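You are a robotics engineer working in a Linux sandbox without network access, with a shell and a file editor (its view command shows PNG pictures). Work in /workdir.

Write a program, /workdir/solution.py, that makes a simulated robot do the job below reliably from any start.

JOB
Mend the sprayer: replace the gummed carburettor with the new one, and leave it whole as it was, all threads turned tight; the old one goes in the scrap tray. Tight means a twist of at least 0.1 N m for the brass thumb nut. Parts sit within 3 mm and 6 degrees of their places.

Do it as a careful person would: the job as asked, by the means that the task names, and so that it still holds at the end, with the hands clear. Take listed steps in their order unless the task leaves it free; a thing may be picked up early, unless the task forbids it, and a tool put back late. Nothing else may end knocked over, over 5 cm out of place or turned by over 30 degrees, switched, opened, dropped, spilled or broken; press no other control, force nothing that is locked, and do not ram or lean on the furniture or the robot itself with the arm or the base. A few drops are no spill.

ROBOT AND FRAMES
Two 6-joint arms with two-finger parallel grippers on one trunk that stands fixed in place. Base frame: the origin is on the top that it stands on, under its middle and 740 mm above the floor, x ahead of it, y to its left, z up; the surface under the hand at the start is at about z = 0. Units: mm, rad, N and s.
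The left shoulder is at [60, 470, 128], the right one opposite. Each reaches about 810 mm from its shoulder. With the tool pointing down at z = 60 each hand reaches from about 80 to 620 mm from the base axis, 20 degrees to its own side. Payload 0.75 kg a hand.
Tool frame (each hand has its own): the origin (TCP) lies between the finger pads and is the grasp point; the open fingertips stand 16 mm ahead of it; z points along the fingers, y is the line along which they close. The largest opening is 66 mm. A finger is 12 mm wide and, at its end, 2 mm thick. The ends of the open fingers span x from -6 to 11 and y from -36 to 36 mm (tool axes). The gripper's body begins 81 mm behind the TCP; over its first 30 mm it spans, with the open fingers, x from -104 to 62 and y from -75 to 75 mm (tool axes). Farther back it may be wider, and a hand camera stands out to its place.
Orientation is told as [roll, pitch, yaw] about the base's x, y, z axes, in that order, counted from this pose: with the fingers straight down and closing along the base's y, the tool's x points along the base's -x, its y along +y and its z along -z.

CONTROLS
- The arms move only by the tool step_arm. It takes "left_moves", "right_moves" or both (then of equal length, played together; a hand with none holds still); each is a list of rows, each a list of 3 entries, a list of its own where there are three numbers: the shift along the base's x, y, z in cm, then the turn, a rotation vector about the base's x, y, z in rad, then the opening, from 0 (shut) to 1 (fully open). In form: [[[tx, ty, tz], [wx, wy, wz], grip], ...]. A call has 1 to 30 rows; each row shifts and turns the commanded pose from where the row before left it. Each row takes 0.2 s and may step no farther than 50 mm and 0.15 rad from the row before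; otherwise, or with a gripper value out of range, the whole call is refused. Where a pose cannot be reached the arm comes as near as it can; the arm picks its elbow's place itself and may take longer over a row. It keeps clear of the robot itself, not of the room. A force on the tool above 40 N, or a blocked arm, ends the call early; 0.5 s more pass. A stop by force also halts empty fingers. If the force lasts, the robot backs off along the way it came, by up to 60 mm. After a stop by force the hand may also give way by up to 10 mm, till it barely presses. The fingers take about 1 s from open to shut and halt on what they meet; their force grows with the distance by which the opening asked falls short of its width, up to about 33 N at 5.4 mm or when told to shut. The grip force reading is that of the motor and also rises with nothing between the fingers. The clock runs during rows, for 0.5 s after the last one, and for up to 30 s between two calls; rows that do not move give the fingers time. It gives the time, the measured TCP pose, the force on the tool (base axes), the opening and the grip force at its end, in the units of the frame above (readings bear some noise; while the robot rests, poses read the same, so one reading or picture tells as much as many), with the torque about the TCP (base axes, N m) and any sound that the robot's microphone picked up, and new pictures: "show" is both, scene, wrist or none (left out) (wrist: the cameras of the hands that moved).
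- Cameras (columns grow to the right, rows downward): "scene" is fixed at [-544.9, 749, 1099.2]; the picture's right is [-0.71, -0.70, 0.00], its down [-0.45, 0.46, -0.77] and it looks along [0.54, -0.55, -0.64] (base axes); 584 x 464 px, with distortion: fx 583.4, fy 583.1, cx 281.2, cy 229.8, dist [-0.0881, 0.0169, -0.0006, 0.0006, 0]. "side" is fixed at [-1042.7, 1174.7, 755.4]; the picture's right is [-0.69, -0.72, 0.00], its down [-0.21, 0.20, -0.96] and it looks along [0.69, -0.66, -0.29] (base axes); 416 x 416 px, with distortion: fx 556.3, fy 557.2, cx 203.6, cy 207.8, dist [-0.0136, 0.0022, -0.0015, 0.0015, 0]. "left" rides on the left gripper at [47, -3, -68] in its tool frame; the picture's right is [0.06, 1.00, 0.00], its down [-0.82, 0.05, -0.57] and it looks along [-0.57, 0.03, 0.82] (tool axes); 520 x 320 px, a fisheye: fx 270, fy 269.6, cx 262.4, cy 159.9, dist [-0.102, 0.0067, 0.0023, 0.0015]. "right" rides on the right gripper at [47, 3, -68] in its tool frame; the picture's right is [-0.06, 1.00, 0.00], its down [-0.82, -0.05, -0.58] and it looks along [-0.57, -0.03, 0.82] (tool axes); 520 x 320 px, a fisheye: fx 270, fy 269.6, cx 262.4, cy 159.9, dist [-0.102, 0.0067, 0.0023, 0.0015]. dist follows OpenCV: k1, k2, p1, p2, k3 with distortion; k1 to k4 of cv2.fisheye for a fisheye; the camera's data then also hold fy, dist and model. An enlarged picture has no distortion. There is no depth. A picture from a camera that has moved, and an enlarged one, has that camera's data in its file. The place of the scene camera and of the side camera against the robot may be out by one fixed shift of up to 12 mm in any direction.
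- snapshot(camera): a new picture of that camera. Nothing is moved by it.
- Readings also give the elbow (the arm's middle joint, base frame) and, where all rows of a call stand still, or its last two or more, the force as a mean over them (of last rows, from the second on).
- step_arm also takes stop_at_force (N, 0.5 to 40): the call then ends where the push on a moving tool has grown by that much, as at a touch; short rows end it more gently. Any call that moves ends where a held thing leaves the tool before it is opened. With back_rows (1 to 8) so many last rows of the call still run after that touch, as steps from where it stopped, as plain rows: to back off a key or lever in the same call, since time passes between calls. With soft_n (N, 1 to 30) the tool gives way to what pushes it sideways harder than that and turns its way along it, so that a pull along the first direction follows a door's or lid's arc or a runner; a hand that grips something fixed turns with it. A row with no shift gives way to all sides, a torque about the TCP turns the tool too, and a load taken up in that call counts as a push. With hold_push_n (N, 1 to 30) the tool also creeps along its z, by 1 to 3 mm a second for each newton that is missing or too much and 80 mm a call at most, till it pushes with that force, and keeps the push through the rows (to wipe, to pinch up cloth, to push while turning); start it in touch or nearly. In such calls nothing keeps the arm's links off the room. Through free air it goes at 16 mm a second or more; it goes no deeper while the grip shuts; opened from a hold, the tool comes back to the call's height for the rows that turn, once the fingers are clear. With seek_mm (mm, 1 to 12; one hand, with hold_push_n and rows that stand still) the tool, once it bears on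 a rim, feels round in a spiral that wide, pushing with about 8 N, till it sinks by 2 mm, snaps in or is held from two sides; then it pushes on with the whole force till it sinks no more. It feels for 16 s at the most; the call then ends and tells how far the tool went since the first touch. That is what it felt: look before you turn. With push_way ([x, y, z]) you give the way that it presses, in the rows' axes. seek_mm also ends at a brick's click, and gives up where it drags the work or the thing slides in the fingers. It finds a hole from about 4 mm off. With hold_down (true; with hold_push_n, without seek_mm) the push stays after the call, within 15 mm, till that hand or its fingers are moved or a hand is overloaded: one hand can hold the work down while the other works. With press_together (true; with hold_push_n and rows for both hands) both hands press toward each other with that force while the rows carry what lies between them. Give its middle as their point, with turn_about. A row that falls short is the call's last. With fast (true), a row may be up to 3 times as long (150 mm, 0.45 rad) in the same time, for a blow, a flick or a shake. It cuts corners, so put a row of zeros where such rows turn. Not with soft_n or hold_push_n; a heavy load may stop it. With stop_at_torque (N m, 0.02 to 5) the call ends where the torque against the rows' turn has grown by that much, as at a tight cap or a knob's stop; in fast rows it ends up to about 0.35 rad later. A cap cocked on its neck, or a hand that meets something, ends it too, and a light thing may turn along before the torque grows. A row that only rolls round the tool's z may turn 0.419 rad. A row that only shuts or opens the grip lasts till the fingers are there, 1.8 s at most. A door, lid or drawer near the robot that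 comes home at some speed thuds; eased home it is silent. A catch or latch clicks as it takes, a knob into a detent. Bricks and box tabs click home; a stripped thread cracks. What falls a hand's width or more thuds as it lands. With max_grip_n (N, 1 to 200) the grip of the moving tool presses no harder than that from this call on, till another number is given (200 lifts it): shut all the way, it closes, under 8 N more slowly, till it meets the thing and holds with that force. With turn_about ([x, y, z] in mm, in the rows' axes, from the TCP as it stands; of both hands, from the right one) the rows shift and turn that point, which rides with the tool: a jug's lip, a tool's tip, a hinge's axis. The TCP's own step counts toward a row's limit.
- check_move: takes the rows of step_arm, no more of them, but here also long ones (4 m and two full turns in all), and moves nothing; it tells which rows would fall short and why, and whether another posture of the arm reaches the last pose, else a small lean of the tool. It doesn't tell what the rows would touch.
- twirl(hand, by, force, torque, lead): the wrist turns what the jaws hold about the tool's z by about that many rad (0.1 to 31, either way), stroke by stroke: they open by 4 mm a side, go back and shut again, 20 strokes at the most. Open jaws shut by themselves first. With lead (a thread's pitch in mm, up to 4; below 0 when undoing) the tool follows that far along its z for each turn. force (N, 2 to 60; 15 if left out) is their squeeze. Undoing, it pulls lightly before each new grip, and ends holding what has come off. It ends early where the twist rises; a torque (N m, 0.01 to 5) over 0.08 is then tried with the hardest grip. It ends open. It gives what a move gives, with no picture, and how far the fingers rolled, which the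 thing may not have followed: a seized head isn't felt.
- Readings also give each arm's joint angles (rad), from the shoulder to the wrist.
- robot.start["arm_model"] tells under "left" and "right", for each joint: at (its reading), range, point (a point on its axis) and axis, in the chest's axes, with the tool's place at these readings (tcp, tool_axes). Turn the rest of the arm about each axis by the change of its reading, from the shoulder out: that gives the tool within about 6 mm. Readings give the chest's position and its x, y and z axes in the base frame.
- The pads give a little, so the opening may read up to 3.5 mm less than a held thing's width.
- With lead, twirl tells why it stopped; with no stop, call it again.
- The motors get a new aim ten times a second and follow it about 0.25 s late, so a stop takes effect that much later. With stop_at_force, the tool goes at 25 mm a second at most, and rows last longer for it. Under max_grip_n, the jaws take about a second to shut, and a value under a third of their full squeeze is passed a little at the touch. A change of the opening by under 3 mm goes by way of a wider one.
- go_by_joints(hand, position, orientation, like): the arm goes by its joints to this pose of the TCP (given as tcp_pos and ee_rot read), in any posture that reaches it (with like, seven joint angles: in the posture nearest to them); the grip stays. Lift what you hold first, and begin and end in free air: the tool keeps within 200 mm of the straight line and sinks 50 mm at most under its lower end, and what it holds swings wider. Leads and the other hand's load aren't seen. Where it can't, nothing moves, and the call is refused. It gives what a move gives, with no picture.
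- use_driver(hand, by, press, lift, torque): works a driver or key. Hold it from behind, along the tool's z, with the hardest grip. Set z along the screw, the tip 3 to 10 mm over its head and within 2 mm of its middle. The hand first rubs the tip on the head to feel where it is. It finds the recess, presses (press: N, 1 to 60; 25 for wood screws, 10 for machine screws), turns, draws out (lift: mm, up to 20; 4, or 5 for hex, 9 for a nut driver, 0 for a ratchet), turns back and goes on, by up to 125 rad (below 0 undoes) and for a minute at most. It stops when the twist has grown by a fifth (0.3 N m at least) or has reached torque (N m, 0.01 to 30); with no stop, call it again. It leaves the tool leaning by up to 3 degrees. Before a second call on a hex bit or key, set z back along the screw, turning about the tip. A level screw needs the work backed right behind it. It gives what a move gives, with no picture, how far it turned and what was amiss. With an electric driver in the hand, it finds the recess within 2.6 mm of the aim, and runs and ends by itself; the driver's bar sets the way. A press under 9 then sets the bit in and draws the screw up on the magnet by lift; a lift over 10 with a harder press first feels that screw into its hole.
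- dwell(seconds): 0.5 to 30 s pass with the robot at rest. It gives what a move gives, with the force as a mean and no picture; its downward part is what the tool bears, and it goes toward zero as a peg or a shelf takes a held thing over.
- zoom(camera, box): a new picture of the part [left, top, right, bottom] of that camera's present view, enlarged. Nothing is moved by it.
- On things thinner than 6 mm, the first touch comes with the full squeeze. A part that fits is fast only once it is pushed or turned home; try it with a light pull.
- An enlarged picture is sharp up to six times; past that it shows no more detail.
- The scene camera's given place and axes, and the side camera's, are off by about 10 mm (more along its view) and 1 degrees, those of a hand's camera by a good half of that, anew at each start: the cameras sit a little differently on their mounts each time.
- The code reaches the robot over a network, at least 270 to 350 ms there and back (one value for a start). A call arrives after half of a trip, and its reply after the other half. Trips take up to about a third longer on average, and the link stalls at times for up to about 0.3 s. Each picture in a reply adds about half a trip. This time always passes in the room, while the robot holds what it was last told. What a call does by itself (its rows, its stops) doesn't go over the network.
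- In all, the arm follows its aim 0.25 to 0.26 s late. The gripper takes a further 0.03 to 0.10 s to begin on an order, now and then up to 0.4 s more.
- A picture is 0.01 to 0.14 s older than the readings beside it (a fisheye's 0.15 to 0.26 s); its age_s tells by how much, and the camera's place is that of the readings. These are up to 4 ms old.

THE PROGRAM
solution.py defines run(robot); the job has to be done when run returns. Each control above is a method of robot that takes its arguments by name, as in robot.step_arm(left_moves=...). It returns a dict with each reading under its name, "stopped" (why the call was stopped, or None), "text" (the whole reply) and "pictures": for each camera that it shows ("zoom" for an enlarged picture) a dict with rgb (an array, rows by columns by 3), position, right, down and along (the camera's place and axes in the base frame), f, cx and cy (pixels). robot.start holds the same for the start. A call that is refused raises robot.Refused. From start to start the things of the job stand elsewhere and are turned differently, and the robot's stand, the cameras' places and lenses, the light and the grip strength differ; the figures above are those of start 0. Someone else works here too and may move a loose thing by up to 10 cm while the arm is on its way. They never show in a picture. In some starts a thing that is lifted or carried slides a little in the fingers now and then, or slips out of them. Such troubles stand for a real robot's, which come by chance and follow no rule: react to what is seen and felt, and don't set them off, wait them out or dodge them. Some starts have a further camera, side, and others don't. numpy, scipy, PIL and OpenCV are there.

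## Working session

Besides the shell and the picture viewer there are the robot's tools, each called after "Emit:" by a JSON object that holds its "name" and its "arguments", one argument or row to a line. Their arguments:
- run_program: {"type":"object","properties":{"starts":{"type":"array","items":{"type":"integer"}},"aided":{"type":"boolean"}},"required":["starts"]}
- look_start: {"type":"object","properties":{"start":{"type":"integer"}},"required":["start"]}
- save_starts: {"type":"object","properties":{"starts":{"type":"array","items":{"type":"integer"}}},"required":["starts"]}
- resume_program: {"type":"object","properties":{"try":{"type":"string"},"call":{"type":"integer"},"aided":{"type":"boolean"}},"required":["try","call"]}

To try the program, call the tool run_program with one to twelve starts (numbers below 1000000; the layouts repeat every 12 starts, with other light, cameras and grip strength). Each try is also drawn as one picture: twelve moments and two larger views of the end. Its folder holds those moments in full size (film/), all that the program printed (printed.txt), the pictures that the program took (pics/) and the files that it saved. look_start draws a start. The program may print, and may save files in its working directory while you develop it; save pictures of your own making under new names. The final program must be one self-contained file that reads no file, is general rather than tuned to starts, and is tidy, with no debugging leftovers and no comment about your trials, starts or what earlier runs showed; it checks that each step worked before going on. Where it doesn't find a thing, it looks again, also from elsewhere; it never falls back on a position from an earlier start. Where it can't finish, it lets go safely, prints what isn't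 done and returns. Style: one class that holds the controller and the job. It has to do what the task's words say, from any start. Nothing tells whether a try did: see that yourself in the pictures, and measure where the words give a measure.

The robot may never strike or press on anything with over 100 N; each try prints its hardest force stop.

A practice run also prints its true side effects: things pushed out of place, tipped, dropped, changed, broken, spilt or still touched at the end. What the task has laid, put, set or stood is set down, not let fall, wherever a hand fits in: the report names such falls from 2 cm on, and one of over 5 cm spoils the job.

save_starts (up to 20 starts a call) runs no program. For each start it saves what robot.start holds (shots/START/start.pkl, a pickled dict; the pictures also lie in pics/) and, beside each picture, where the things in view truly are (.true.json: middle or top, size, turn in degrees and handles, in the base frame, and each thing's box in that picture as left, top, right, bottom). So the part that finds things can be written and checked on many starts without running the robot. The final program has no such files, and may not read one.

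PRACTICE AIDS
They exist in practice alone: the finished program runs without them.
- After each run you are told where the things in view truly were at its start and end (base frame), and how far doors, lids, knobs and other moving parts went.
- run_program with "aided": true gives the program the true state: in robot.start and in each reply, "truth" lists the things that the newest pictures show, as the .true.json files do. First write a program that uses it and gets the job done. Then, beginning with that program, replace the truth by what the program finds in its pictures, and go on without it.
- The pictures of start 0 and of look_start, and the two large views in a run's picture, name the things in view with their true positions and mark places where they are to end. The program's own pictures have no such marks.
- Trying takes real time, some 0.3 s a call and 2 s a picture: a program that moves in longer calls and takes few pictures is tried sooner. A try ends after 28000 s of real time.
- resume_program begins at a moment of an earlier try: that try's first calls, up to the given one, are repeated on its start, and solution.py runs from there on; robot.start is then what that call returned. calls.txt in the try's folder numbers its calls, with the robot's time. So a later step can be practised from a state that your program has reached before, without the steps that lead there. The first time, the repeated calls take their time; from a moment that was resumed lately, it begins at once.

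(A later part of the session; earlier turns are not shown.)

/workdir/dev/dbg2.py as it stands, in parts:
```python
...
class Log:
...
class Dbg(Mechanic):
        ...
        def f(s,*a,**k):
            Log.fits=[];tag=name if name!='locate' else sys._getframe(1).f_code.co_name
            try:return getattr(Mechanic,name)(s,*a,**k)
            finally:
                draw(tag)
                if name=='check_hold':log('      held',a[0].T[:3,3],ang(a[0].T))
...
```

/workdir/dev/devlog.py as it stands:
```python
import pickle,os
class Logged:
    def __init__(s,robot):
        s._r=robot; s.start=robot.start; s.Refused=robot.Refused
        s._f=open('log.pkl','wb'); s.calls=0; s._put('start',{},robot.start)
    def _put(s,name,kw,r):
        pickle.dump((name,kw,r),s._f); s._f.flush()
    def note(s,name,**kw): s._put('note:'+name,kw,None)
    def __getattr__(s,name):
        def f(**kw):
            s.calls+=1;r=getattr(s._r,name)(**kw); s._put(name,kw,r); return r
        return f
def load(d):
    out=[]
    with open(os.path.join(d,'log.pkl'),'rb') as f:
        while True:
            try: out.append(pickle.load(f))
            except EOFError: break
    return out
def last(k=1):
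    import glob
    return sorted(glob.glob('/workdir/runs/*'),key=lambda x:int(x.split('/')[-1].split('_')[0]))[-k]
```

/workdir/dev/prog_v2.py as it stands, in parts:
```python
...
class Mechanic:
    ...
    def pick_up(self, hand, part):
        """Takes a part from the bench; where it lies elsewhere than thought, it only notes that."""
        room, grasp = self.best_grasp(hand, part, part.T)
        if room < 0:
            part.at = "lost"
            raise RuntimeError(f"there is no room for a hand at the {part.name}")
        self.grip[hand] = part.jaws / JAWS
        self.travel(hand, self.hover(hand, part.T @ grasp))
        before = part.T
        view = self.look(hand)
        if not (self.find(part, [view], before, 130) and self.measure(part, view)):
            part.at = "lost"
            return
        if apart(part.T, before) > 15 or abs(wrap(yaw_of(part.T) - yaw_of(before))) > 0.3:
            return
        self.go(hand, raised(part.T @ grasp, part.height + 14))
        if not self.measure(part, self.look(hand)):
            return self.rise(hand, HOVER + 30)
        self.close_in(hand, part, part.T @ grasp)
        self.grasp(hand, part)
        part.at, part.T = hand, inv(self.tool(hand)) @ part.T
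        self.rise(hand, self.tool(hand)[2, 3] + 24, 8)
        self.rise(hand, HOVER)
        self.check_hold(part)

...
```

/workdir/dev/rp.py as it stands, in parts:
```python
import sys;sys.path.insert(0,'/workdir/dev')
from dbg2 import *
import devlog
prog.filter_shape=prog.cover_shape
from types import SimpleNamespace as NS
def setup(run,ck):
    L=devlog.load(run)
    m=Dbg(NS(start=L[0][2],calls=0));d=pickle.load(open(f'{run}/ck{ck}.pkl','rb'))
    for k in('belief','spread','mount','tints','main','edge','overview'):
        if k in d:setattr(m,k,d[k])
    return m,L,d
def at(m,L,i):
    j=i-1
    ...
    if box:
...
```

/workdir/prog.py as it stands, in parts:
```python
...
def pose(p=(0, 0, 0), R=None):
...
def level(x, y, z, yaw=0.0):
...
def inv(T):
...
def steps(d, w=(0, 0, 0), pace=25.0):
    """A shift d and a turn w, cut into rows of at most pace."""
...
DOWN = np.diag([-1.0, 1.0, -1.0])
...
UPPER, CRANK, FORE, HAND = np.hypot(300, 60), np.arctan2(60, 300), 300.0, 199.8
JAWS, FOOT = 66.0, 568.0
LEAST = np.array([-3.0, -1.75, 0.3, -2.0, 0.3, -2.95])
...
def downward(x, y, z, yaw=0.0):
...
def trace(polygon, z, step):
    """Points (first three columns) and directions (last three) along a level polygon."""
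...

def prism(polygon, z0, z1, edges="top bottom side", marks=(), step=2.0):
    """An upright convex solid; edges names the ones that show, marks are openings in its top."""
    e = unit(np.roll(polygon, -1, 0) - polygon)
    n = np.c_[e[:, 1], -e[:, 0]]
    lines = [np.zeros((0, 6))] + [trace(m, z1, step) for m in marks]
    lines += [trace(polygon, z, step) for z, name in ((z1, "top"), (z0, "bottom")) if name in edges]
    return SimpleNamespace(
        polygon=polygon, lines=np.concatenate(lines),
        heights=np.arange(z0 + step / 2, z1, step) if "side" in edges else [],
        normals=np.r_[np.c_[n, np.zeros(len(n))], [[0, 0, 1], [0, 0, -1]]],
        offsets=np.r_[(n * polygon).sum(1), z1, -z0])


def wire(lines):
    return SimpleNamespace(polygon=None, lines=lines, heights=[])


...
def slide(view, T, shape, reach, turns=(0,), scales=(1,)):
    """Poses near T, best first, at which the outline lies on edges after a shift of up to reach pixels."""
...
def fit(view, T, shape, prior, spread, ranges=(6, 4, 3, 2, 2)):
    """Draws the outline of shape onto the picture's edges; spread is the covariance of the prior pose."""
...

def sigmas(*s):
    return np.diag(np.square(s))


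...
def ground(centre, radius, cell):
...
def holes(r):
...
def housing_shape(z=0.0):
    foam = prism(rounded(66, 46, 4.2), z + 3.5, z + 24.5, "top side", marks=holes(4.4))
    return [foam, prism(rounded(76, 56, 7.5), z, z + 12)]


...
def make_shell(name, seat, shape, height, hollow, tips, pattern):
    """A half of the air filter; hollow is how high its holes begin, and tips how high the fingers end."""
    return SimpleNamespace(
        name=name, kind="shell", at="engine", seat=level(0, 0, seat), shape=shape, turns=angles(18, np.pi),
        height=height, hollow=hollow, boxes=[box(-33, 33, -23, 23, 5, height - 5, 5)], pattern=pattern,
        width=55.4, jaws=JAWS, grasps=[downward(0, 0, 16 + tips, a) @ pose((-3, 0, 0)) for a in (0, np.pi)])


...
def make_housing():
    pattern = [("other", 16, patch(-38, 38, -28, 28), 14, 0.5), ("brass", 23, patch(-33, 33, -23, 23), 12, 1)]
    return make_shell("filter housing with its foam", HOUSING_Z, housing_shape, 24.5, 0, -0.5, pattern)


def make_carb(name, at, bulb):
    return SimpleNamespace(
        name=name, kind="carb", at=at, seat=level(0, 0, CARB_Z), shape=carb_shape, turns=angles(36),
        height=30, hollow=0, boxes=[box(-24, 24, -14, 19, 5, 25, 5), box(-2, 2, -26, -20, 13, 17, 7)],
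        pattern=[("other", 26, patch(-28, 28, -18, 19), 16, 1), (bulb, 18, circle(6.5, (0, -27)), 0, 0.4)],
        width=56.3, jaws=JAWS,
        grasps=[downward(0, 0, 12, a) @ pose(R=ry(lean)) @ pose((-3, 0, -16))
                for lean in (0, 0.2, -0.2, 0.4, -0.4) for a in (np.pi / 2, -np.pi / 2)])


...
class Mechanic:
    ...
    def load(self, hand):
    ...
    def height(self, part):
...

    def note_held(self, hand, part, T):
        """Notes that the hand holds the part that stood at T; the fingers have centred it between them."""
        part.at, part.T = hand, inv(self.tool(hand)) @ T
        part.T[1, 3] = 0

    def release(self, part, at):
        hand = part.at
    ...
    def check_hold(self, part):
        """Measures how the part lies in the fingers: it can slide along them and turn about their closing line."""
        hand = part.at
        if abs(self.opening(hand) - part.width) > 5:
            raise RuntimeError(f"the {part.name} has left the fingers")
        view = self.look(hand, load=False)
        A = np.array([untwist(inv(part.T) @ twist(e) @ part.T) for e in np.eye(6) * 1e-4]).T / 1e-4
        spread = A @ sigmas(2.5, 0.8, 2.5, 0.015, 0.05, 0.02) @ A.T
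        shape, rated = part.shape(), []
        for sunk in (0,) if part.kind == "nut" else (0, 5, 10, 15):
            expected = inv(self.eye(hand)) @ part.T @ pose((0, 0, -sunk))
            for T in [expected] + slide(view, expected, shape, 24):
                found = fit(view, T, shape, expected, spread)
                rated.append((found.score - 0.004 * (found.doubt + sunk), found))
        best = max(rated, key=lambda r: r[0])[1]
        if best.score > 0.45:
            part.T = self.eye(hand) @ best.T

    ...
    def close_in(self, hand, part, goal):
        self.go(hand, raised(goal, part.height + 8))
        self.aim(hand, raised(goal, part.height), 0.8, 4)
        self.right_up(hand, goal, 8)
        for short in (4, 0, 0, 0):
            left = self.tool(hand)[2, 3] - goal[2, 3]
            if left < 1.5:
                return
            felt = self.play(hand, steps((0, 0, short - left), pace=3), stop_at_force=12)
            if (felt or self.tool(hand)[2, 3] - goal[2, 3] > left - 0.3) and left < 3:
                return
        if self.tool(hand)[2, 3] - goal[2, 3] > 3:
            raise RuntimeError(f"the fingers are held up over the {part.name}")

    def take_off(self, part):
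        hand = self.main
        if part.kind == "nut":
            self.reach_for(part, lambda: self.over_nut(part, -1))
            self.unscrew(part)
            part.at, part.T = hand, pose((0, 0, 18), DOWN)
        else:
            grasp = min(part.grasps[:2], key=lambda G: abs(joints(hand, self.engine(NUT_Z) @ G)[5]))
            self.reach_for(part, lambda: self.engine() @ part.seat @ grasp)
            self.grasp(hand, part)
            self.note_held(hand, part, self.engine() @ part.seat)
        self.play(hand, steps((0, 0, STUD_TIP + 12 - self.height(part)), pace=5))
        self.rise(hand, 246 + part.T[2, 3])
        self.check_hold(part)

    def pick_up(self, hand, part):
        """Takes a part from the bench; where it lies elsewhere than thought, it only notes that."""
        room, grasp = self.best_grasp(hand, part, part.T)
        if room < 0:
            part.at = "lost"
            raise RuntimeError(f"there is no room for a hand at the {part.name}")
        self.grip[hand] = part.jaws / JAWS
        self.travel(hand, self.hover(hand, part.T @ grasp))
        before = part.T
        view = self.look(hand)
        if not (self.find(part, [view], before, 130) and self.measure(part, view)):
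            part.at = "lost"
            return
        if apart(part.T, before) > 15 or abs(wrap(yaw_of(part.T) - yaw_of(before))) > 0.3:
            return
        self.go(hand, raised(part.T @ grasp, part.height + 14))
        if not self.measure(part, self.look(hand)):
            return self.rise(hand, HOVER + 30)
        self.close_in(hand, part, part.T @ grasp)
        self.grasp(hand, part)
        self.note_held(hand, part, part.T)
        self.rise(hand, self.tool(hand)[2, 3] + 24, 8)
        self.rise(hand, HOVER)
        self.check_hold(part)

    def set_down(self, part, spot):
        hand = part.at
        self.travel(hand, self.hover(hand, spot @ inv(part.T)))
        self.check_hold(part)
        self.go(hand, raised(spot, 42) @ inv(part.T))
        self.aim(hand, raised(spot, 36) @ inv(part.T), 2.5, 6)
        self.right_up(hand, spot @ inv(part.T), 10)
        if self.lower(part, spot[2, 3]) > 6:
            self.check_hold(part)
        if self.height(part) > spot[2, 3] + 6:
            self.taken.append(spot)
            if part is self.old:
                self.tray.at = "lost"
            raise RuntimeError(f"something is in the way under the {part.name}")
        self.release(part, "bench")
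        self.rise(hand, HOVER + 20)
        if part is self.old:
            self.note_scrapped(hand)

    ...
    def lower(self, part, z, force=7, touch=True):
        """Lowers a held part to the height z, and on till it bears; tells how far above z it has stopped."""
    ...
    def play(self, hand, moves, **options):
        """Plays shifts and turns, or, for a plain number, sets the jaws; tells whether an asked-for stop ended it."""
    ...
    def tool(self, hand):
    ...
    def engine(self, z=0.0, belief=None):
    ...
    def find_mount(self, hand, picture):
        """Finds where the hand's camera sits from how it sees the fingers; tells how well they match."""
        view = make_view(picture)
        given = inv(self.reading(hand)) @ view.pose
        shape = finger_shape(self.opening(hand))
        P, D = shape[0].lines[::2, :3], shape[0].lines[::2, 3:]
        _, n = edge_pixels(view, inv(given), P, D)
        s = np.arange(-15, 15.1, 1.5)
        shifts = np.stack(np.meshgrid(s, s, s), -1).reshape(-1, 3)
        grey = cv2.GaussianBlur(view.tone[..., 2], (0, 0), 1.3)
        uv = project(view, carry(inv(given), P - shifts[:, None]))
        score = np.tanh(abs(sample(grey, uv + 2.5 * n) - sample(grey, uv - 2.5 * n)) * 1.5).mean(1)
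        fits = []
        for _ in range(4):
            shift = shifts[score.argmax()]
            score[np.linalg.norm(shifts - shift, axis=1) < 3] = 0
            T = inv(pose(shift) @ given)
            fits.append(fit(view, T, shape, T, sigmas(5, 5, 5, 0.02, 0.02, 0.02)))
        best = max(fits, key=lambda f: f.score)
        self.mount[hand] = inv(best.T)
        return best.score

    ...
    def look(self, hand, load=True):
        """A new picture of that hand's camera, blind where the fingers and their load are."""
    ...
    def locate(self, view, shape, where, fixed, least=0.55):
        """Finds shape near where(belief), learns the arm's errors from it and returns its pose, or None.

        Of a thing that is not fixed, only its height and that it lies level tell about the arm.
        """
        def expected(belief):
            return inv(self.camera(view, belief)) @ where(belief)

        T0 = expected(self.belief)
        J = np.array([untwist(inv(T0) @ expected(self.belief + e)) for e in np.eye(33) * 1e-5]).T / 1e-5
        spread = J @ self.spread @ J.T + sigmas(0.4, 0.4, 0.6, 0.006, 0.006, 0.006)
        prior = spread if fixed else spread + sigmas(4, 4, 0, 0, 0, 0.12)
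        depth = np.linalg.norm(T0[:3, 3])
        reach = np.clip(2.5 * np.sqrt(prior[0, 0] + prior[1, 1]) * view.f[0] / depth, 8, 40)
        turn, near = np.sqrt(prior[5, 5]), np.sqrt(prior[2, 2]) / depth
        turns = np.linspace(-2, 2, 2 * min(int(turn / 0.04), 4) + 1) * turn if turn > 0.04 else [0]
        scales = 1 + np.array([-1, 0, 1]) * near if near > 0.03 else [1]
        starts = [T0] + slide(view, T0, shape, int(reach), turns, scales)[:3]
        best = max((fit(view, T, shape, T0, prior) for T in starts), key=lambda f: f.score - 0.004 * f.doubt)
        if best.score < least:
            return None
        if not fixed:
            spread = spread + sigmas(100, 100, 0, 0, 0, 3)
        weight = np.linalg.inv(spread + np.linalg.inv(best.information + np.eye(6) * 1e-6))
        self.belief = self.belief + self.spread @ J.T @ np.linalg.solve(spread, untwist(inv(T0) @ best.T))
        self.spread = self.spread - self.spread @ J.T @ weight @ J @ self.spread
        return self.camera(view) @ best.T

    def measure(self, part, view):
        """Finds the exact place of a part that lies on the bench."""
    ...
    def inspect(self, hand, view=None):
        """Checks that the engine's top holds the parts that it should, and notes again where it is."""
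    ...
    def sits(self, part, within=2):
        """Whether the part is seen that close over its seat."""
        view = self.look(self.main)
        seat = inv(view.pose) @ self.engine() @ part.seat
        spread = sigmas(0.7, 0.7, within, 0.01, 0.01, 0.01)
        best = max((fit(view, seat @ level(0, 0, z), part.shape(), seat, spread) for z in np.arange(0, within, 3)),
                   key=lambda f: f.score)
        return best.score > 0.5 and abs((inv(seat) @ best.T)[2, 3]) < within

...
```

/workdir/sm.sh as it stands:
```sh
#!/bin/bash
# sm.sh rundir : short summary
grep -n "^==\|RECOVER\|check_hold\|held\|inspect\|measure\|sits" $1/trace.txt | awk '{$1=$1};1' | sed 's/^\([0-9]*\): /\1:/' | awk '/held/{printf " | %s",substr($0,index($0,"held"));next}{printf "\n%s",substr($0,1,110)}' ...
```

```bash
cd /workdir && awk '/== refit the filter housing/,/== refit the filter cover/' runs/026_start129/trace.txt | cut -c1-150 | head -60; ./sm.sh runs/026_start129 | grep "inspect" | cut -c1-80
```

```text
== refit the filter housing calls 243 t=561 real 553
244 t=567 l follow n=16 [310.3 102.1 125.7] [  0.4  -0.5 150.4] F [ 0.2 -0.1  3.8] Mz 0.03 o 66.2 g 0.1 
    search 1 other 0.82 [312.5 100.5   0.  150. ] 0.6s
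    fit 39 measure 0.61 doubt 0.7 [ 0.4 -0.2  0.4] [ 0.1 -0.1  0.6]
246 t=570 l pick_up.go n=4 [309.2 102.6  50.5] [  0.1   0.2 150.1] F [ 1.5 -1.6  3.8] Mz 0.01 o 66.2 g 0.1 
    fit 40 measure 0.61 doubt 6.3 [0.5 0.3 1.6] [ 0.1 -0.   0. ]
248 t=572 l close_in.go n=1 [309.4 102.8  47.6] [  0.    0.1 150.4] F [-0.1  1.3  3.5] Mz 0.01 o 66.2 g 0.1 
249 t=574 l aim n=5 [308.8 101.5  39.1] [ -0.3  -0.3 150.6] F [-0.8  2.9  3.4] Mz 0.06 o 66.2 g 0.2 
250 t=576 l aim n=5 [309.4 101.4  38.1] [  0.3  -0.2 150.6] F [ 2.8 -3.9  2.7] Mz -0.04 o 66.2 g 0.0 
251 t=578 l close_in n=7 [310.  100.8  21.1] [  0.3   0.1 150.6] F [ 1.3 -1.8  4.2] Mz 0.01 o 66.2 g 0.1 
252 t=579 l close_in n=2 [310.4 100.3  18.7] [  0.4   0.2 151.4] F [ 1.  -3.1 15.2] Mz 0.21 o 66.2 g 0.0 
253 t=580 l close_in n=2 [310.4 100.3  18.7] [  0.4   0.3 151.5] F [-0.5  0.5 18.9] Mz 0.28 o 66.2 g 0.1 
254 t=582 l close_in n=2 [310.6 100.3  18.7] [  0.5   0.3 151.6] F [-2.2  1.4 20.3] Mz 0.27 o 66.2 g 0.1 
RECOVER [('gummed carburettor', 'tray'), ('new carburettor', 'engine'), ('filter housing with its foam', 'bench'), ('filter cover', 'bench'), ('thumb 
255 t=583 l recover n=1 [310.6 100.3  18.6] [  0.5   0.4 151.7] F [-1.7  1.8 21.1] Mz 0.32 o 66.2 g 0.0 
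256 t=584 l recover.rise n=5 [308.  103.6 115.1] [ -0.2  -1.7 150.2] F [ 0.4 -1.8 -4.8] Mz 0.0 o 66.2 g 0.1 
257 t=586 r recover n=1 [ 298.4 -405.6  323.3] [-0.1 -0.3  1.8] F [-0.4  0.   0.2] Mz -0.01 o 66.1 g 0.1 
258 t=586 l follow n=1 [311.2  99.5 118.6] [  0.4   0.2 150.6] F [  7.7 -12.7   0.2] Mz 0.02 o 66.2 g 0.0 
    search 1 other 0.85 [312.1 100.8   0.  150. ] 0.3s
    fit 41 measure 0.66 doubt 0.9 [-1.1  1.   0.5] [-0.   0.1 -0.9]
260 t=589 l pick_up.go n=4 [309.1 101.8  66.3] [  0.5   1.5 149.2] F [0.6 0.  3.7] Mz 0.06 o 66.2 g 0.0 
    fit 42 measure 0.48 doubt 0.5 [ 0.5 -0.5  0.1] [ 0.1 -0.   1.6]
262 t=592 l pick_up.rise n=3 [307.9 103.6 113.1] [ -0.4  -0.3 148.8] F [ 0.6 -1.9 -6.3] Mz 0.03 o 66.2 g 0.0 
263 t=593 l follow n=1 [309.5 100.8 118.5] [ -0.    0.1 148.7] F [ 0.8 -0.1 -4.2] Mz -0.04 o 66.2 g 0.0 
    search 1 other 0.81 [312.4 101.9   0.  150. ] 0.3s
    fit 43 measure 0.67 doubt 1.0 [-0.4  0.9  0.6] [ 0.1 -0.1  0.5]
265 t=596 l pick_up.go n=4 [311.3 100.8  67.5] [  0.8   1.7 150.9] F [ 0.4 -0.4  4.6] Mz 0.03 o 66.2 g 0.1 
    fit 44 measure 0.57 doubt 4.1 [-0.1 -0.1  1.2] [ 0.  -0.   0.1]
267 t=598 l close_in.go n=2 [310.1 102.3  47.5] [ -0.   -0.  150.5] F [ 1.3 -1.4  5.3] Mz 0.03 o 66.2 g 0.0 
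268 t=600 l aim n=5 [310.  102.5  40.7] [ -0.    0.1 150.5] F [ 0.5 -1.1  4. ] Mz 0.03 o 66.2 g 0.0 
269 t=602 l close_in n=8 [310.7 101.8  19.2] [  0.    0.  150.5] F [ 0.9 -1.6  4.2] Mz 0.01 o 66.2 g 0.0 
270 t=603 l close_in n=2 [310.7 101.7  18.1] [ -0.1   0.2 150.8] F [ 4.8 -5.8 10. ] Mz 0.14 o 66.2 g 0.1 
271 t=604 l close_in n=1 [310.8 101.6  18.1] [ -0.1   0.3 150.9] F [ 1.8 -4.3 14.6] Mz 0.13 o 66.2 g 0.0 
272 t=606 l grasp n=1 [312.8 103.7  18. ] [ -0.2   0.3 151.6] F [ 1.7 -0.6 15.1] Mz 0.11 o 55.4 g 32.8 
273 t=608 l pick_up.rise n=3 [306.7 108.5  22. ] [ -0.6  -1.7 150.7] F [ 1.5 -0.8 -6. ] Mz 0.0 o 55.4 g 32.4 
274 t=609 l pick_up.rise n=4 [307.7 105.  100.6] [ -0.4  -1.8 150. ] F [ 0.4 -0.2 -5.7] Mz 0.01 o 55.4 g 33.0 
    fit 45 check_hold 0.70 doubt 2.5 [-0.2 -0.6  1.9] [0.1 1.2 1.2]
      held [ 1.3 -0.6 16.1] [-0.3  0.9 -0.1]
277 t=621 l follow n=46 [152.1  33.8 269.9] [ 1.1 -0.9 88.8] F [  3.3 -18.4   7.3] Mz 0.03 o 55.4 g 33.3 
    fit 46 check_hold 0.63 doubt 0.4 [ 0.2  0.1 -0.2] [ 0.4 -0.1  0.5]
      held [ 1.1 -0.6 16.3] [-0.7  0.8 -0.6]
279 t=624 l aim n=7 [148.5  38.8 233.3] [-0.6 -0.8 88.4] F [  2.7 -15.8   5.8] Mz 0.02 o 55.4 g 32.7 
280 t=626 l aim n=5 [148.2  39.9 233.7] [-0.6 -0.7 88.4] F [  2.5 -16.    5.4] Mz -0.02 o 55.4 g 32.7 
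281 t=628 l aim n=5 [148.7  39.8 238.1] [-0.8 -0.4 88.4] F [  2.3 -11.9   5.7] Mz 0.04 o 55.4 g 33.0 
282 t=630 l aim n=5 [149.   39.5 234. ] [-0.8 -0.5 88.7] F [  3.1 -11.    5. ] Mz 0.01 o 55.4 g 32.3 
283 t=633 l lower n=13 [149.6  38.8 215.2] [-0.9 -0.6 88.9] F [  2.  -12.1   4.1] Mz -0.01 o 55.4 g 32.0 
284 t=635 l lower n=5 [150.2  39.  193.8] [-0.7 -0.7 89. ] F [  1.2 -12.5   3.5] Mz -0.01 o 55.4 g 32.1 
285 t=639 l lower n=16 [150.2  40.  189.4] [-1.   0.8 89.1] F [-1.1  5.4 -4.8] Mz 0.0 o 55.4 g 32.2 row 16 (left hand): the force on the tool changed 
    fit 47 check_hold 0.66 doubt 0.3 [-0.2 -0.1  0.1] [-0.  -0.4 -0.5]
      held [ 1.3 -0.6 16.1] [-0.6  0.4 -0.1]
287 t=642 l release n=1 [149.8  42.5 189.5] [-1.   0.1 89.2] F [-2.3  7.  -3.1] Mz -0.01 o 65.8 g 0.0 
288 t=643 l slide_on.rise n=3 [149.5  42.7 250.8] [-1.   0.3 88.9] F [-2.7 11.7 -6. ] Mz -0.03 o 65.8 g 0.1 
    fit 48 inspect 0.69 doubt 2.7 [ 0.9 -0.   0.5] [-0.1 -0.  -0. ]
== refit the filter cover calls 289 t=643 real 605
9:fit 2 inspect 0.94 doubt 0.8 [ 6.8 -1.5 -6.4] [-1.2 0.8 -2.7]
13:fit 3 inspect 0.87 doubt 1.3 [-3.9 -1.6 -1.9] [-1.8 0.1 1.1]
20:fit 4 inspect 0.92 doubt 1.2 [-1.1 1.2 -0.5] [-0.4 0.2 0.4]
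21:fit 5 inspect 0.85 doubt 1.9 [ 0.4 -0.5 -0.2] [-0.5 0.1 0.4]
22:fit 6 inspect 0.89 doubt 0.6 [-0.1 -0.3 0.5] [-0. 0.1 -0. ]
23:fit 7 inspect 0.92 doubt 0.4 [-0.1 -0.3 0.3] [-0.1 0.1 0. ]
24:fit 8 inspect 0.88 doubt 0.7 [-0.4 -0.1 0.1] [ 0.2 0.2 -0.1]
25:fit 9 inspect 0.92 doubt 0.4 [-0.4 0.1 -0. ] [-0. 0. 0.]
32:fit 10 inspect 0.74 doubt 0.6 [ 0.3 -0.2 0.3] [ 0.1 -0.1 -0. ]
83:fit 13 inspect 0.77 doubt 1.0 [-0.3 0.2 0.7] [0. 0. 0.1]
134:fit 16 inspect 0.72 doubt 4.5 [-0.9 0.4 0.5] [-0.1 -0. -0.6]
157:fit 19 inspect 0.53 doubt 0.8 [ 0.3 -0. 0.4] [-0.1 0.1 -0. ]
163:fit 20 inspect 0.56 doubt 2.0 [ 0.6 -0.3 0.3] [ 0.2 0.1 -0.2]
217:fit 27 inspect 0.75 doubt 0.6 [0.3 0. 0.2] [-0.2 -0. 0.1]
283:fit 38 inspect 0.75 doubt 1.1 [ 0.2 -0. -0. ] [-0. -0.2 0.4]
336:fit 48 inspect 0.69 doubt 2.7 [ 0.9 -0. 0.5] [-0.1 -0. -0. ]
367:fit 54 inspect 0.84 doubt 2.6 [-0.1 0.4 -0.9] [-0. 0.1 -0. ]
386:fit 59 inspect 0.87 doubt 0.9 [ 0.6 -0.1 -0.1] [-0. -0. 0.]
472:fit 60 inspect 0.58 doubt 0.8 [ 0. -0.1 -0.4] [-0. -0.1 0.2]
492:fit 66 inspect 0.71 doubt 1.3 [ 0.3 -0. 0.2] [-0.1 -0. 0.5]
545:fit 67 inspect 0.78 doubt 2.1 [-0.4 0.2 -0.2] [-0.1 0.1 0.6]
```

```bash
cd /workdir && python3 mont.py 2 0.8 runs/026_start129/fits/019_* runs/026_start129/fits/042_* runs/026_start129/fits/046_* runs/026_start129/fits/060_*
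```

```text
(no output)
```

View /tmp/m.png

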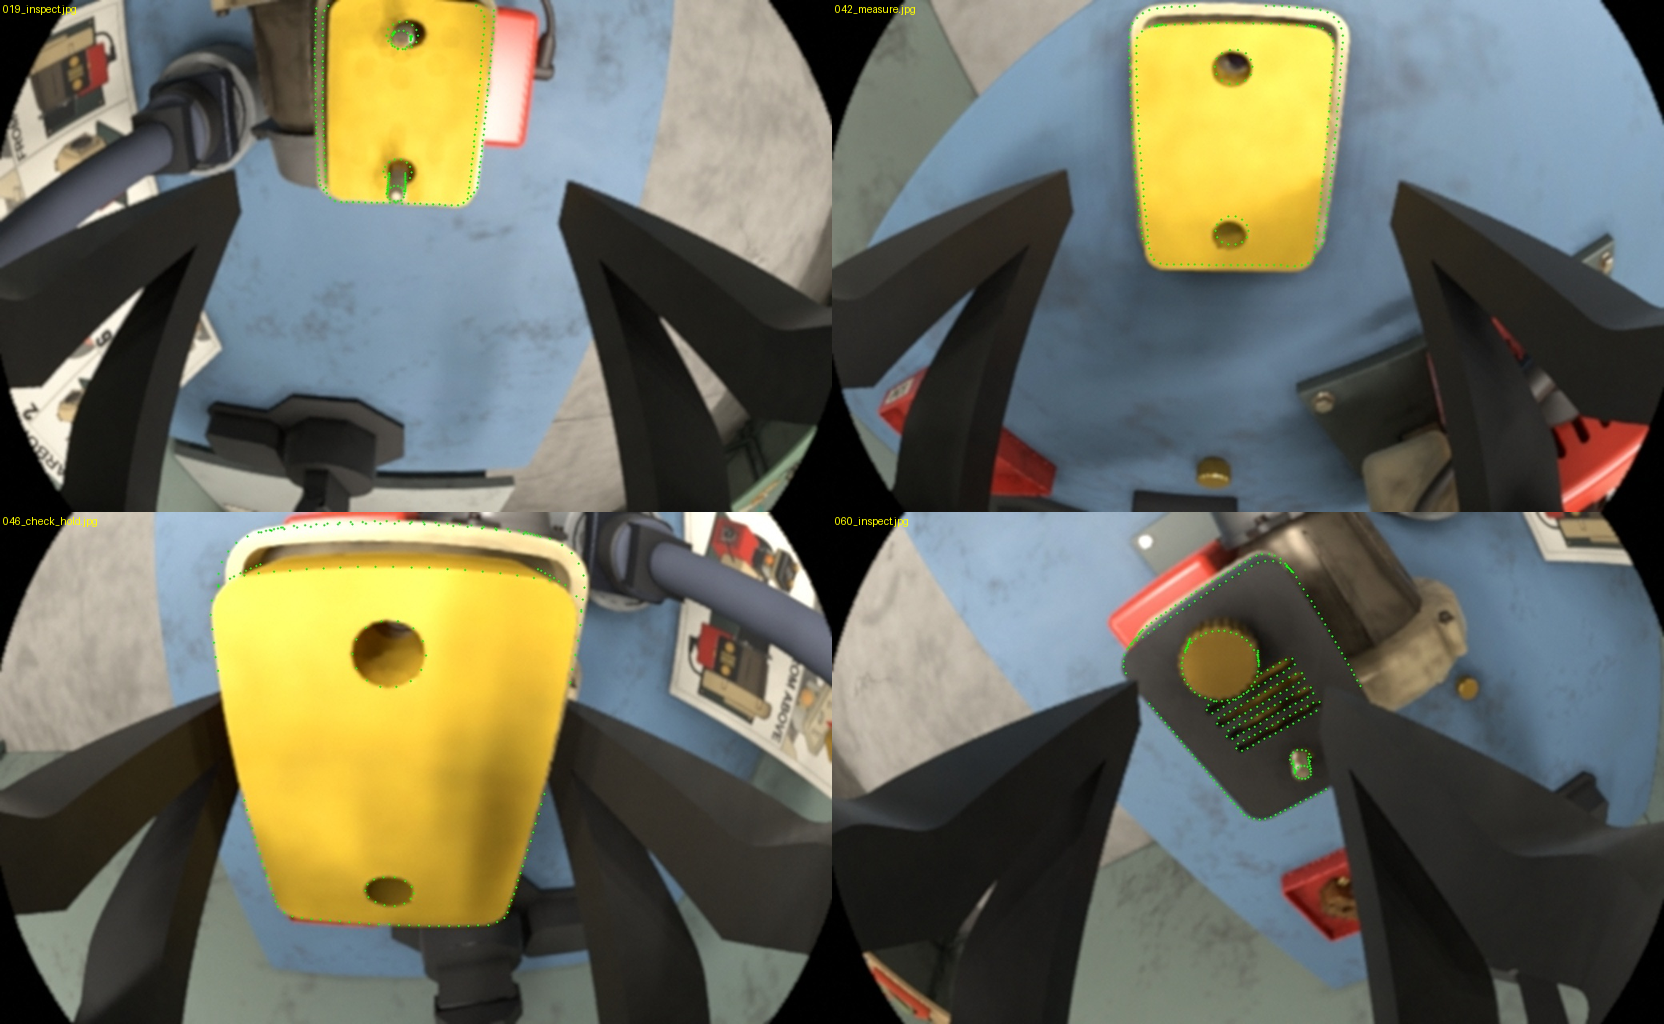

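```bash
cd /workdir && cp prog.py dev/prog_v3.py && python3 - <<'EOF'
s=open('prog.py').read()
def rep(a,b,n=1):
    global s
    assert s.count(a)==n,(a,s.count(a))
    s=s.replace(a,b)
rep('''def prism(polygon, z0, z1, edges="top bottom side", marks=(), step=2.0):
    """An upright convex solid; edges names the ones that show, marks are openings in its top."""''',
'''def prism(polygon, z0, z1, edges="top bottom side", marks=(), step=2.0, play=0.0):
    """An upright convex solid; edges names the ones that show, marks are openings in its top.

    The first solid of a shape may have play: it can lie that far aside against the others.
    """''')
rep('''        polygon=polygon, lines=np.concatenate(lines),
''','''        polygon=polygon, lines=np.concatenate(lines), play=play,
''')
rep('''def wire(lines):''','''def nudged(solid, d):
    return SimpleNamespace(polygon=solid.polygon + d, lines=solid.lines + [*d, 0, 0, 0, 0], heights=solid.heights,
                           normals=solid.normals, offsets=solid.offsets + solid.normals[:, :2] @ d)


def wire(lines):''')
rep('''def sigmas(*s):''','''def worth(found):
    return found.score - 0.004 * found.doubt


def best_fit(view, starts, shape, prior, spread):
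    best = max((fit(view, T, shape, prior, spread) for T in starts), key=worth)
    if shape[0].play:
        places = ground((0, 0), shape[0].play, shape[0].play / 2).reshape(-1, 2)
        best = max((fit(view, best.T, [nudged(shape[0], d)] + shape[1:], prior, spread, (4, 2, 2)) for d in places),
                   key=worth)
    return best


def sigmas(*s):''')
rep('''marks=holes(4.4))''','''marks=holes(4.4), play=1.8)''')
rep('''            for T in [expected] + slide(view, expected, shape, 24):
                found = fit(view, T, shape, expected, spread)
                rated.append((found.score - 0.004 * (found.doubt + sunk), found))
''','''            found = best_fit(view, [expected] + slide(view, expected, shape, 24), shape, expected, spread)
            rated.append((worth(found) - 0.004 * sunk, found))
''')
rep('''        best = max((fit(view, T, shape, T0, prior) for T in starts), key=lambda f: f.score - 0.004 * f.doubt)
''','''        best = best_fit(view, starts, shape, T0, prior)
''')
rep('''        best = max((fit(view, seat @ level(0, 0, z), part.shape(), seat, spread) for z in np.arange(0, within, 3)),
                   key=lambda f: f.score)
''','''        best = best_fit(view, [seat @ level(0, 0, z) for z in np.arange(0, within, 3)], part.shape(), seat, spread)
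''')
rep('''24.5, 0, -0.5, pattern)''','''24.5, 0, 1.0, pattern)''')
a=s.index('        for short in (4, 0, 0, 0):');b=s.index('    def take_off')
s=s[:a]+'''        left = self.tool(hand)[2, 3] - goal[2, 3]
        for short in (4, 0, 0, 0):
            self.play(hand, steps((0, 0, short - left), pace=3), stop_at_force=12)
            before, left = left, self.tool(hand)[2, 3] - goal[2, 3]
            if left < 1.5 or (not short and 0.5 * before < left < 4):
                return
        raise RuntimeError(f"the fingers are held up over the {part.name}")

'''+s[b:]
rep('''        if self.lower(part, spot[2, 3]) > 6:
            self.check_hold(part)
        if self.height(part) > spot[2, 3] + 6:
''','''        if self.lower(part, spot[2, 3] + max(TIPS - part.T[2, 3], 0)) > 6:
            self.check_hold(part)
        if min(self.height(part), self.tool(hand)[2, 3] - TIPS) > spot[2, 3] + 7.5:
''')
rep('''JAWS, FOOT = 66.0, 568.0''','''JAWS, TIPS, FOOT = 66.0, 16.0, 568.0''')
rep('''downward(0, 0, 16 + tips, a)''','''downward(0, 0, TIPS + tips, a)''')
rep('''pose((-3, 0, -16))''','''pose((-3, 0, -TIPS))''')
open('prog.py','w').write(s)
EOF
cat > dev/t16.py <<'EOF'
from rp import *
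import re
Log.dir='/tmp/f';Log.f=open('/dev/null','w')
for run in sys.argv[1:]:
    lines=open(run+'/trace.txt').read().split('\n');job=''
    m,L,d=setup(run,4)
    for k,l in enumerate(lines):
        if l.startswith('=='):
            job=l
            if 'housing' in job:
                d=pickle.load(open(run+'/ck%d.pkl'%(4 if 'take' in job else 7),'rb'));m.belief,m.spread=d['belief'],d['spread']
                for p,q in zip(m.things,d['things']):p.at=q.at;p.T=getattr(q,'T',None)
                Tb=m.housing.T
        if re.match(r' ?\s*\d+ t=',l):call=int(l.split()[0])
        if 'housing' not in job or ' fit ' not in l:continue
        i=call+1
        while L[i][0]!='snapshot':i+=1
        h=at(m,L,i);p=m.housing;t=time.time();Log.f=sys.stdout;print(run[-3:],l[:40],end=' -> ')
        if 'check_hold' in l:
            v=[float(x) for x in re.findall(r'-?\d+\.\d*',lines[k+1])]
            p.T=pose(v[:3],Rotation.from_euler('xyz',v[3:],degrees=True).as_matrix()@DOWN);p.at=h;p.T[1,3]=0;m.check_hold(p);print('        was',v,'%.1fs'%(time.time()-t))
        elif 'inspect' in l:p.at='engine';m.inspect(h)
        elif 'measure' in l:p.at='bench';p.T=Tb;m.measure(p,m.look(h))
EOF
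python3 dev/t16.py runs/026_start129 runs/026_start126 | cut -c1-140
```

```text
129     fit 19 inspect 0.53 doubt 0.8 [ 0.3  ->     fit 0 inspect 0.71 doubt 1.4 [0.3 0.2 0.4] [-0.1  0.1 -0.3]
129     fit 20 inspect 0.56 doubt 2.0 [ 0.6  ->     fit 1 inspect 0.71 doubt 1.9 [ 0.5 -0.   0.5] [-0.   0.1 -0.3]
129     fit 21 check_hold 0.89 doubt 3.0 [-0 ->     fit 2 check_hold 0.89 doubt 1.0 [ 1.  -0.8  0.1] [-0.1 -0.3  0.2]
      held [ 3.3  0.7 13.1] [  0.2   0.4 178.5]
        was [2.3, 0.7, 13.2, 0.1, 0.7, 178.7] 2.9s
129     fit 22 check_hold 0.81 doubt 0.1 [ 0 ->     fit 3 check_hold 0.85 doubt 1.0 [ 0.8 -0.8  0.1] [-0.1 -0.1 -0. ]
      held [ 3.3  0.8 13.2] [  0.4   0.4 178.5]
        was [2.4, 0.7, 13.3, 0.3, 0.5, 178.5] 2.6s
129     fit 23 check_hold 0.80 doubt 0.0 [-0 ->     fit 4 check_hold 0.81 doubt 0.0 [-0.   0.   0.1] [-0.1 -0.2 -0.1]
      held [ 2.4 -0.  13.2] [  0.5   0.  178.8]
        was [2.4, 0.8, 13.3, 0.4, 0.2, 178.7] 2.6s
129     fit 24 check_hold 0.83 doubt 0.1 [ 0 ->     fit 5 check_hold 0.85 doubt 1.1 [-0.1 -0.8 -0.1] [-0.1 -0.   0. ]
      held [ 3.4  0.8 13.2] [  0.7   0.3 178.6]
        was [2.6, 0.8, 13.1, 0.6, 0.3, 178.7] 2.6s
129     fit 25 check_hold 0.79 doubt 0.1 [ 0 ->     fit 6 check_hold 0.83 doubt 1.4 [ 0.8 -0.9 -0. ] [-0.1  0.   0.1]
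      held [ 3.6  0.9 13. ] [  0.9  -0.1 178.6]
        was [2.8, 0.9, 13.0, 0.8, -0.1, 178.7] 2.8s
129     fit 26 check_hold 0.77 doubt 0.0 [-0 ->     fit 7 check_hold 0.81 doubt 1.2 [ 0.9 -0.8 -0.1] [0.1 0.  0. ]
      held [ 3.3  0.8 13.3] [  0.7   0.1 178.6]
        was [2.4, 0.8, 13.2, 0.8, 0.1, 178.6] 3.0s
129     fit 39 measure 0.61 doubt 0.7 [ 0.4  ->     fit 8 measure 0.82 doubt 2.1 [-0.3  0.6  0.9] [ 0.1 -0.1 -0.2]
129     fit 40 measure 0.61 doubt 6.3 [0.5 0 ->     fit 9 measure 0.78 doubt 5.8 [0.  0.9 1.6] [ 0.  -0.  -0.2]
129     fit 41 measure 0.66 doubt 0.9 [-1.1  ->     fit 10 measure 0.87 doubt 1.3 [-0.7  0.8  0.7] [ 0.1 -0.1 -0.6]
129     fit 42 measure 0.48 doubt 0.5 [ 0.5  ->     fit 11 measure 0.78 doubt 8.6 [-0.6  1.4  1.8] [-0.2 -0.   0.1]
129     fit 43 measure 0.67 doubt 1.0 [-0.4  ->     fit 12 measure 0.86 doubt 0.9 [-0.8  0.7  0.5] [ 0.1 -0.1 -0.4]
129     fit 44 measure 0.57 doubt 4.1 [-0.1  ->     fit 13 measure 0.79 doubt 2.5 [-0.8  1.2  0.9] [-0.2  0.   0.1]
129     fit 45 check_hold 0.70 doubt 2.5 [-0 ->     fit 14 check_hold 0.79 doubt 0.5 [-0.   0.1 -0.8] [-0.4 -1.1 -0.3]
      held [ 1.3  0.1 16.9] [ 0.1 -0.2  0.2]
        was [1.3, -0.6, 16.1, -0.3, 0.9, -0.1] 2.9s
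129     fit 46 check_hold 0.63 doubt 0.4 [ 0 ->     fit 15 check_hold 0.72 doubt 0.9 [-0.2 -0.6 -0.6] [ 0.2 -1.1 -0.1]
      held [ 1.3 -0.6 16.9] [-0.9 -0.3 -0.5]
        was [1.1, -0.6, 16.3, -0.7, 0.8, -0.6] 2.9s
129     fit 47 check_hold 0.66 doubt 0.3 [-0 ->     fit 16 check_hold 0.69 doubt 0.5 [ 0.   0.1 -0.8] [-0.2 -1.4  0.3]
      held [ 1.3  0.1 16.9] [-0.4 -1.  -0.4]
        was [1.3, -0.6, 16.1, -0.6, 0.4, -0.1] 2.8s
129     fit 48 inspect 0.69 doubt 2.7 [ 0.9  ->     fit 17 inspect 0.80 doubt 1.6 [-0.6  0.   0.2] [-0.  -0.1  0.3]
126     fit 19 inspect 0.90 doubt 0.7 [ 0.1  ->     fit 18 inspect 0.90 doubt 0.7 [ 0.1 -0.2  0.5] [-0.1  0.1 -0. ]
126     fit 20 check_hold 0.91 doubt 0.9 [ 1 ->     fit 19 check_hold 0.92 doubt 0.0 [ 0.  -0.1  0. ] [-0.1  0.   0. ]
      held [ 2.8  0.1 12. ] [  0.6   0.1 179.7]
        was [2.8, 0.1, 12.0, 0.5, 0.1, 179.7] 2.5s
126     fit 21 check_hold 0.83 doubt 0.2 [0. ->     fit 20 check_hold 0.93 doubt 1.2 [-0.8 -0.8  0.1] [ 0.1 -0.2  0.1]
      held [ 2.2  0.8 11.8] [  0.7   0.  179.7]
        was [3.0, -0.0, 11.9, 0.8, 0.2, 179.8] 2.2s
126     fit 22 check_hold 0.84 doubt 0.0 [ 0 ->     fit 21 check_hold 0.96 doubt 1.3 [ 0.1 -0.8  0.1] [ 0.2 -0.1  0. ]
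      held [ 3.1  0.8 11.8] [  0.8  -0.1 179.7]
        was [3.0, 0.0, 11.9, 1.0, 0.0, 179.7] 2.6s
126     fit 23 check_hold 0.87 doubt 0.0 [0. ->     fit 22 check_hold 0.99 doubt 1.1 [ 0.1 -0.8  0.1] [ 0.3 -0.  -0. ]
      held [ 3.2  0.8 11.8] [  0.6  -0.1 179.8]
        was [3.1, -0.0, 11.9, 0.9, -0.1, 179.8] 2.5s
126     fit 37 measure 0.83 doubt 1.0 [-0.5  ->     fit 23 measure 0.83 doubt 1.0 [-0.5  1.1  0.9] [-0.1 -0.   0.5]
126     fit 38 measure 0.98 doubt 2.6 [0.3 0 ->     fit 24 measure 0.98 doubt 3.1 [-0.7  2.1  1.4] [-0.1 -0.1  0.4]
126     fit 39 check_hold 0.99 doubt 0.3 [0. ->     fit 25 check_hold 0.98 doubt 0.2 [0.9 0.1 0. ] [-0.   0.1 -0. ]
      held [ 1.8  0.1 15.7] [ 0.  -0.1  0. ]
        was [2.7, 0.1, 15.7, -0.0, -0.2, 0.0] 2.1s
126     fit 40 check_hold 0.92 doubt 0.1 [ 0 ->     fit 26 check_hold 0.92 doubt 0.1 [0.8 0.1 0.1] [-0.   0.1  0. ]
      held [ 1.8  0.1 15.6] [ 0.2 -0.2  0.1]
        was [2.6, 0.0, 15.7, 0.2, -0.3, 0.1] 2.1s
126     fit 41 check_hold 0.85 doubt 0.0 [-0 ->     fit 27 check_hold 0.86 doubt 0.2 [-0.9  0.1 -0. ] [ 0.   0.1 -0. ]
      held [ 3.5  0.1 15.6] [ 0.1 -0.5 -0.1]
        was [2.6, 0.1, 15.6, 0.1, -0.6, -0.1] 2.4s
126     fit 42 inspect 0.71 doubt 2.5 [0.5 0 ->     fit 28 inspect 0.80 doubt 0.8 [-0.1  0.2 -0.2] [ 0.3  0.1 -0.1]
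```

```bash
cd /workdir && python3 - <<'EOF'
s=open('prog.py').read()
def rep(a,b,n=1):
    global s
    assert s.count(a)==n,(a,s.count(a))
    s=s.replace(a,b)
rep('''        places = ground((0, 0), shape[0].play, shape[0].play / 2).reshape(-1, 2)
        best = max((fit(view, best.T, [nudged(shape[0], d)] + shape[1:], prior, spread, (4, 2, 2)) for d in places),
                   key=worth)
    return best
''','''        fits = []
        for d in ground((0, 0), shape[0].play, shape[0].play / 2).reshape(-1, 2):
            fits.append(fit(view, best.T, [nudged(shape[0], d)] + shape[1:], prior, spread, (4, 2, 2)))
            fits[-1].doubt += 4 * d @ d
        best = max(fits, key=worth)
    return best
''')
rep('''sigmas(2.5, 0.8, 2.5, 0.015, 0.05, 0.02)''','''sigmas(2.5, 0.3, 2.5, 0.015, 0.05, 0.02)''')
rep('''        view = self.look(hand, load=False)
''','''        view = self.look(hand, load=False)
        part.T[1, 3] = 0
''')
rep('''        """Notes that the hand holds the part that stood at T; the fingers have centred it between them."""
        part.at, part.T = hand, inv(self.tool(hand)) @ T
        part.T[1, 3] = 0

''','''@@''')
rep('''    def note_held(self, hand, part, T):
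@@''','')
rep('''            self.note_held(hand, part, self.engine() @ part.seat)
''','''            part.at, part.T = hand, inv(self.tool(hand)) @ self.engine() @ part.seat
''')
rep('''        self.note_held(hand, part, part.T)
''','''        part.at, part.T = hand, inv(self.tool(hand)) @ part.T
''')
rep('''"""Measures how the part lies in the fingers: it can slide along them and turn about their closing line."""''','''"""Measures how the part lies midway between the fingers: it can slide along them and turn about their line."""''')
open('prog.py','w').write(s)
EOF
python3 dev/t16.py runs/026_start129 runs/026_start126 | grep -v was | paste -s | sed 's/\t12/\n12/g' | awk '{$1=$1};1' | cut -c1-170; for r in runs/025* runs/026*; do echo -n "$r "; for j in "fit the new" "refit the filter housing" "refit the filter cover" "tighten the first" "tighten the second"; do awk -v j="== $j" 'index($0,"== ")==1{on=index($0,j)==1} on&&/check_hold/{n++} END{printf "%d ",n}' $r/trace.txt; done; echo; done
```

```text
129 fit 19 inspect 0.53 doubt 0.8 [ 0.3 -> fit 0 inspect 0.71 doubt 14.4 [0.3 0.2 0.4] [-0.1 0.1 -0.3]
129 fit 20 inspect 0.56 doubt 2.0 [ 0.6 -> fit 1 inspect 0.67 doubt 5.1 [ 0.4 -0.5 0.2] [ 0.2 0.1 -0.3]
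129 fit 21 check_hold 0.89 doubt 3.0 [-0 -> fit 2 check_hold 0.85 doubt 3.4 [-0. 0. -0.] [-0.2 -0.1 0.1] held [ 2.3 -0. 13.2] [ 0.3 0.6 178.6]
129 fit 22 check_hold 0.81 doubt 0.1 [ 0 -> fit 3 check_hold 0.81 doubt 3.5 [0. 0.1 0.1] [-0.2 -0.2 -0.1] held [ 2.4 -0.1 13.2] [ 0.5 0.3 178.6]
129 fit 23 check_hold 0.80 doubt 0.0 [-0 -> fit 4 check_hold 0.82 doubt 3.3 [-0. 0. 0.1] [-0.1 -0.1 -0.1] held [ 2.4 -0. 13.2] [ 0.5 0.1 178.8]
129 fit 24 check_hold 0.83 doubt 0.1 [ 0 -> fit 5 check_hold 0.86 doubt 6.8 [ 0.8 -0.1 -0.1] [-0.4 0. -0.1] held [ 3.4 0. 13.2] [ 1. 0.3 178.8]
129 fit 25 check_hold 0.79 doubt 0.1 [ 0 -> fit 6 check_hold 0.80 doubt 3.3 [-0.1 -0. 0. ] [-0.2 -0. 0. ] held [ 2.7 0.1 13. ] [ 1. -0.1 178.7]
129 fit 26 check_hold 0.77 doubt 0.0 [-0 -> fit 7 check_hold 0.80 doubt 6.7 [ 0.9 0. -0. ] [-0.1 0. -0. ] held [ 3.3 -0. 13.3] [ 0.9 0.1 178.6]
129 fit 39 measure 0.61 doubt 0.7 [ 0.4 -> fit 8 measure 0.82 doubt 8.6 [-0.3 0.6 0.9] [ 0.1 -0.1 -0.2]
129 fit 40 measure 0.61 doubt 6.3 [0.5 0 -> fit 9 measure 0.78 doubt 9.4 [0.8 0.9 1.6] [ 0. 0. -0.2]
129 fit 41 measure 0.66 doubt 0.9 [-1.1 -> fit 10 measure 0.87 doubt 7.7 [-0.6 0.8 0.7] [ 0.1 -0.1 -0.6]
129 fit 42 measure 0.48 doubt 0.5 [ 0.5 -> fit 11 measure 0.78 doubt 24.8 [-0.6 1.4 1.8] [-0.2 -0. 0.1]
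129 fit 43 measure 0.67 doubt 1.0 [-0.4 -> fit 12 measure 0.86 doubt 7.4 [-0.8 0.7 0.5] [ 0.1 -0.1 -0.4]
129 fit 44 measure 0.57 doubt 4.1 [-0.1 -> fit 13 measure 0.77 doubt 8.0 [-0.7 0.7 0.7] [ 0.1 -0. -0.7]
129 fit 45 check_hold 0.70 doubt 2.5 [-0 -> fit 14 check_hold 0.79 doubt 7.0 [-0. 0.1 -0.7] [-0.2 -1. -0.1] held [ 1.4 0.1 16.8] [-0.1 -0.1 0. ]
129 fit 46 check_hold 0.63 doubt 0.4 [ 0 -> fit 15 check_hold 0.68 doubt 7.1 [-0.3 0.2 -0.5] [ 0. -1. -0.1] held [ 1.4 0.2 16.8] [-0.7 -0.2 -0.5]
129 fit 47 check_hold 0.66 doubt 0.3 [-0 -> fit 16 check_hold 0.69 doubt 7.1 [ 0. 0.1 -0.7] [-0.2 -1.5 0.3] held [ 1.3 0.1 16.8] [-0.4 -1.1 -0.4]
129 fit 48 inspect 0.69 doubt 2.7 [ 0.9 -> fit 17 inspect 0.76 doubt 6.2 [0.9 0.1 0.4] [-0. -0. 0.3]
126 fit 19 inspect 0.90 doubt 0.7 [ 0.1 -> fit 18 inspect 0.90 doubt 0.7 [ 0.1 -0.2 0.5] [-0.1 0.1 -0. ]
126 fit 20 check_hold 0.91 doubt 0.9 [ 1 -> fit 19 check_hold 0.92 doubt 0.1 [ 0. -0.1 0. ] [-0.1 0. 0. ] held [ 2.8 0.1 12. ] [ 0.6 0.1 179.7]
126 fit 21 check_hold 0.83 doubt 0.2 [0. -> fit 20 check_hold 0.93 doubt 23.5 [ 0.1 -0.7 10.2] [ 0.3 -0.2 -0. ] held [ 3. 0. 11.9] [ 0.9 0.2 179.8]
126 fit 22 check_hold 0.84 doubt 0.0 [ 0 -> fit 21 check_hold 0.93 doubt 12.9 [ 0.2 -0.7 5.2] [ 0.4 -0.2 -0. ] held [ 3.2 0.7 11.7] [ 0.6 -0.2 179.7]
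126 fit 23 check_hold 0.87 doubt 0.0 [0. -> fit 22 check_hold 0.97 doubt 12.1 [ 0.1 -0.6 5.2] [ 0.5 -0.1 -0.1] held [ 3.2 0.6 11.7] [ 0.4 -0.2 179.9]
126 fit 37 measure 0.83 doubt 1.0 [-0.5 -> fit 23 measure 0.83 doubt 1.0 [-0.5 1.1 0.9] [-0.1 -0. 0.5]
126 fit 38 measure 0.98 doubt 2.6 [0.3 0 -> fit 24 measure 0.98 doubt 3.1 [-0.7 2.1 1.4] [-0.1 -0.1 0.4]
126 fit 39 check_hold 0.99 doubt 0.3 [0. -> fit 25 check_hold 0.98 doubt 0.2 [-0. 0.1 0. ] [-0.1 0. -0. ] held [ 2.7 0.1 15.7] [ 0.1 -0.2 0. ]
126 fit 40 check_hold 0.92 doubt 0.1 [ 0 -> fit 26 check_hold 0.92 doubt 0.0 [-0. 0. 0.1] [-0.1 0. -0. ] held [ 2.6 0. 15.6] [ 0.3 -0.3 0.1]
126 fit 41 check_hold 0.85 doubt 0.0 [-0 -> fit 27 check_hold 0.86 doubt 3.5 [-1. 0.1 0. ] [0.1 0.1 0. ] held [ 3.6 0.1 15.6] [ 0. -0.5 -0.1]
126 fit 42 inspect 0.71 doubt 2.5 [0.5 0 -> fit 28 inspect 0.80 doubt 7.3 [-0.1 0.2 -0.2] [ 0.3 0.1 -0.1]
runs/025_start101 3 3 3 2 2 
runs/025_start106 3 3 3 2 3 
runs/026_start120 5 3 3 2 2 
runs/026_start122 5 3 3 2 2 
runs/026_start126 5 3 3 2 2 
runs/026_start128 5 3 3 2 2 
runs/026_start129 3 3 3 2 2 
runs/026_start131 3 3 3 2 2 
```

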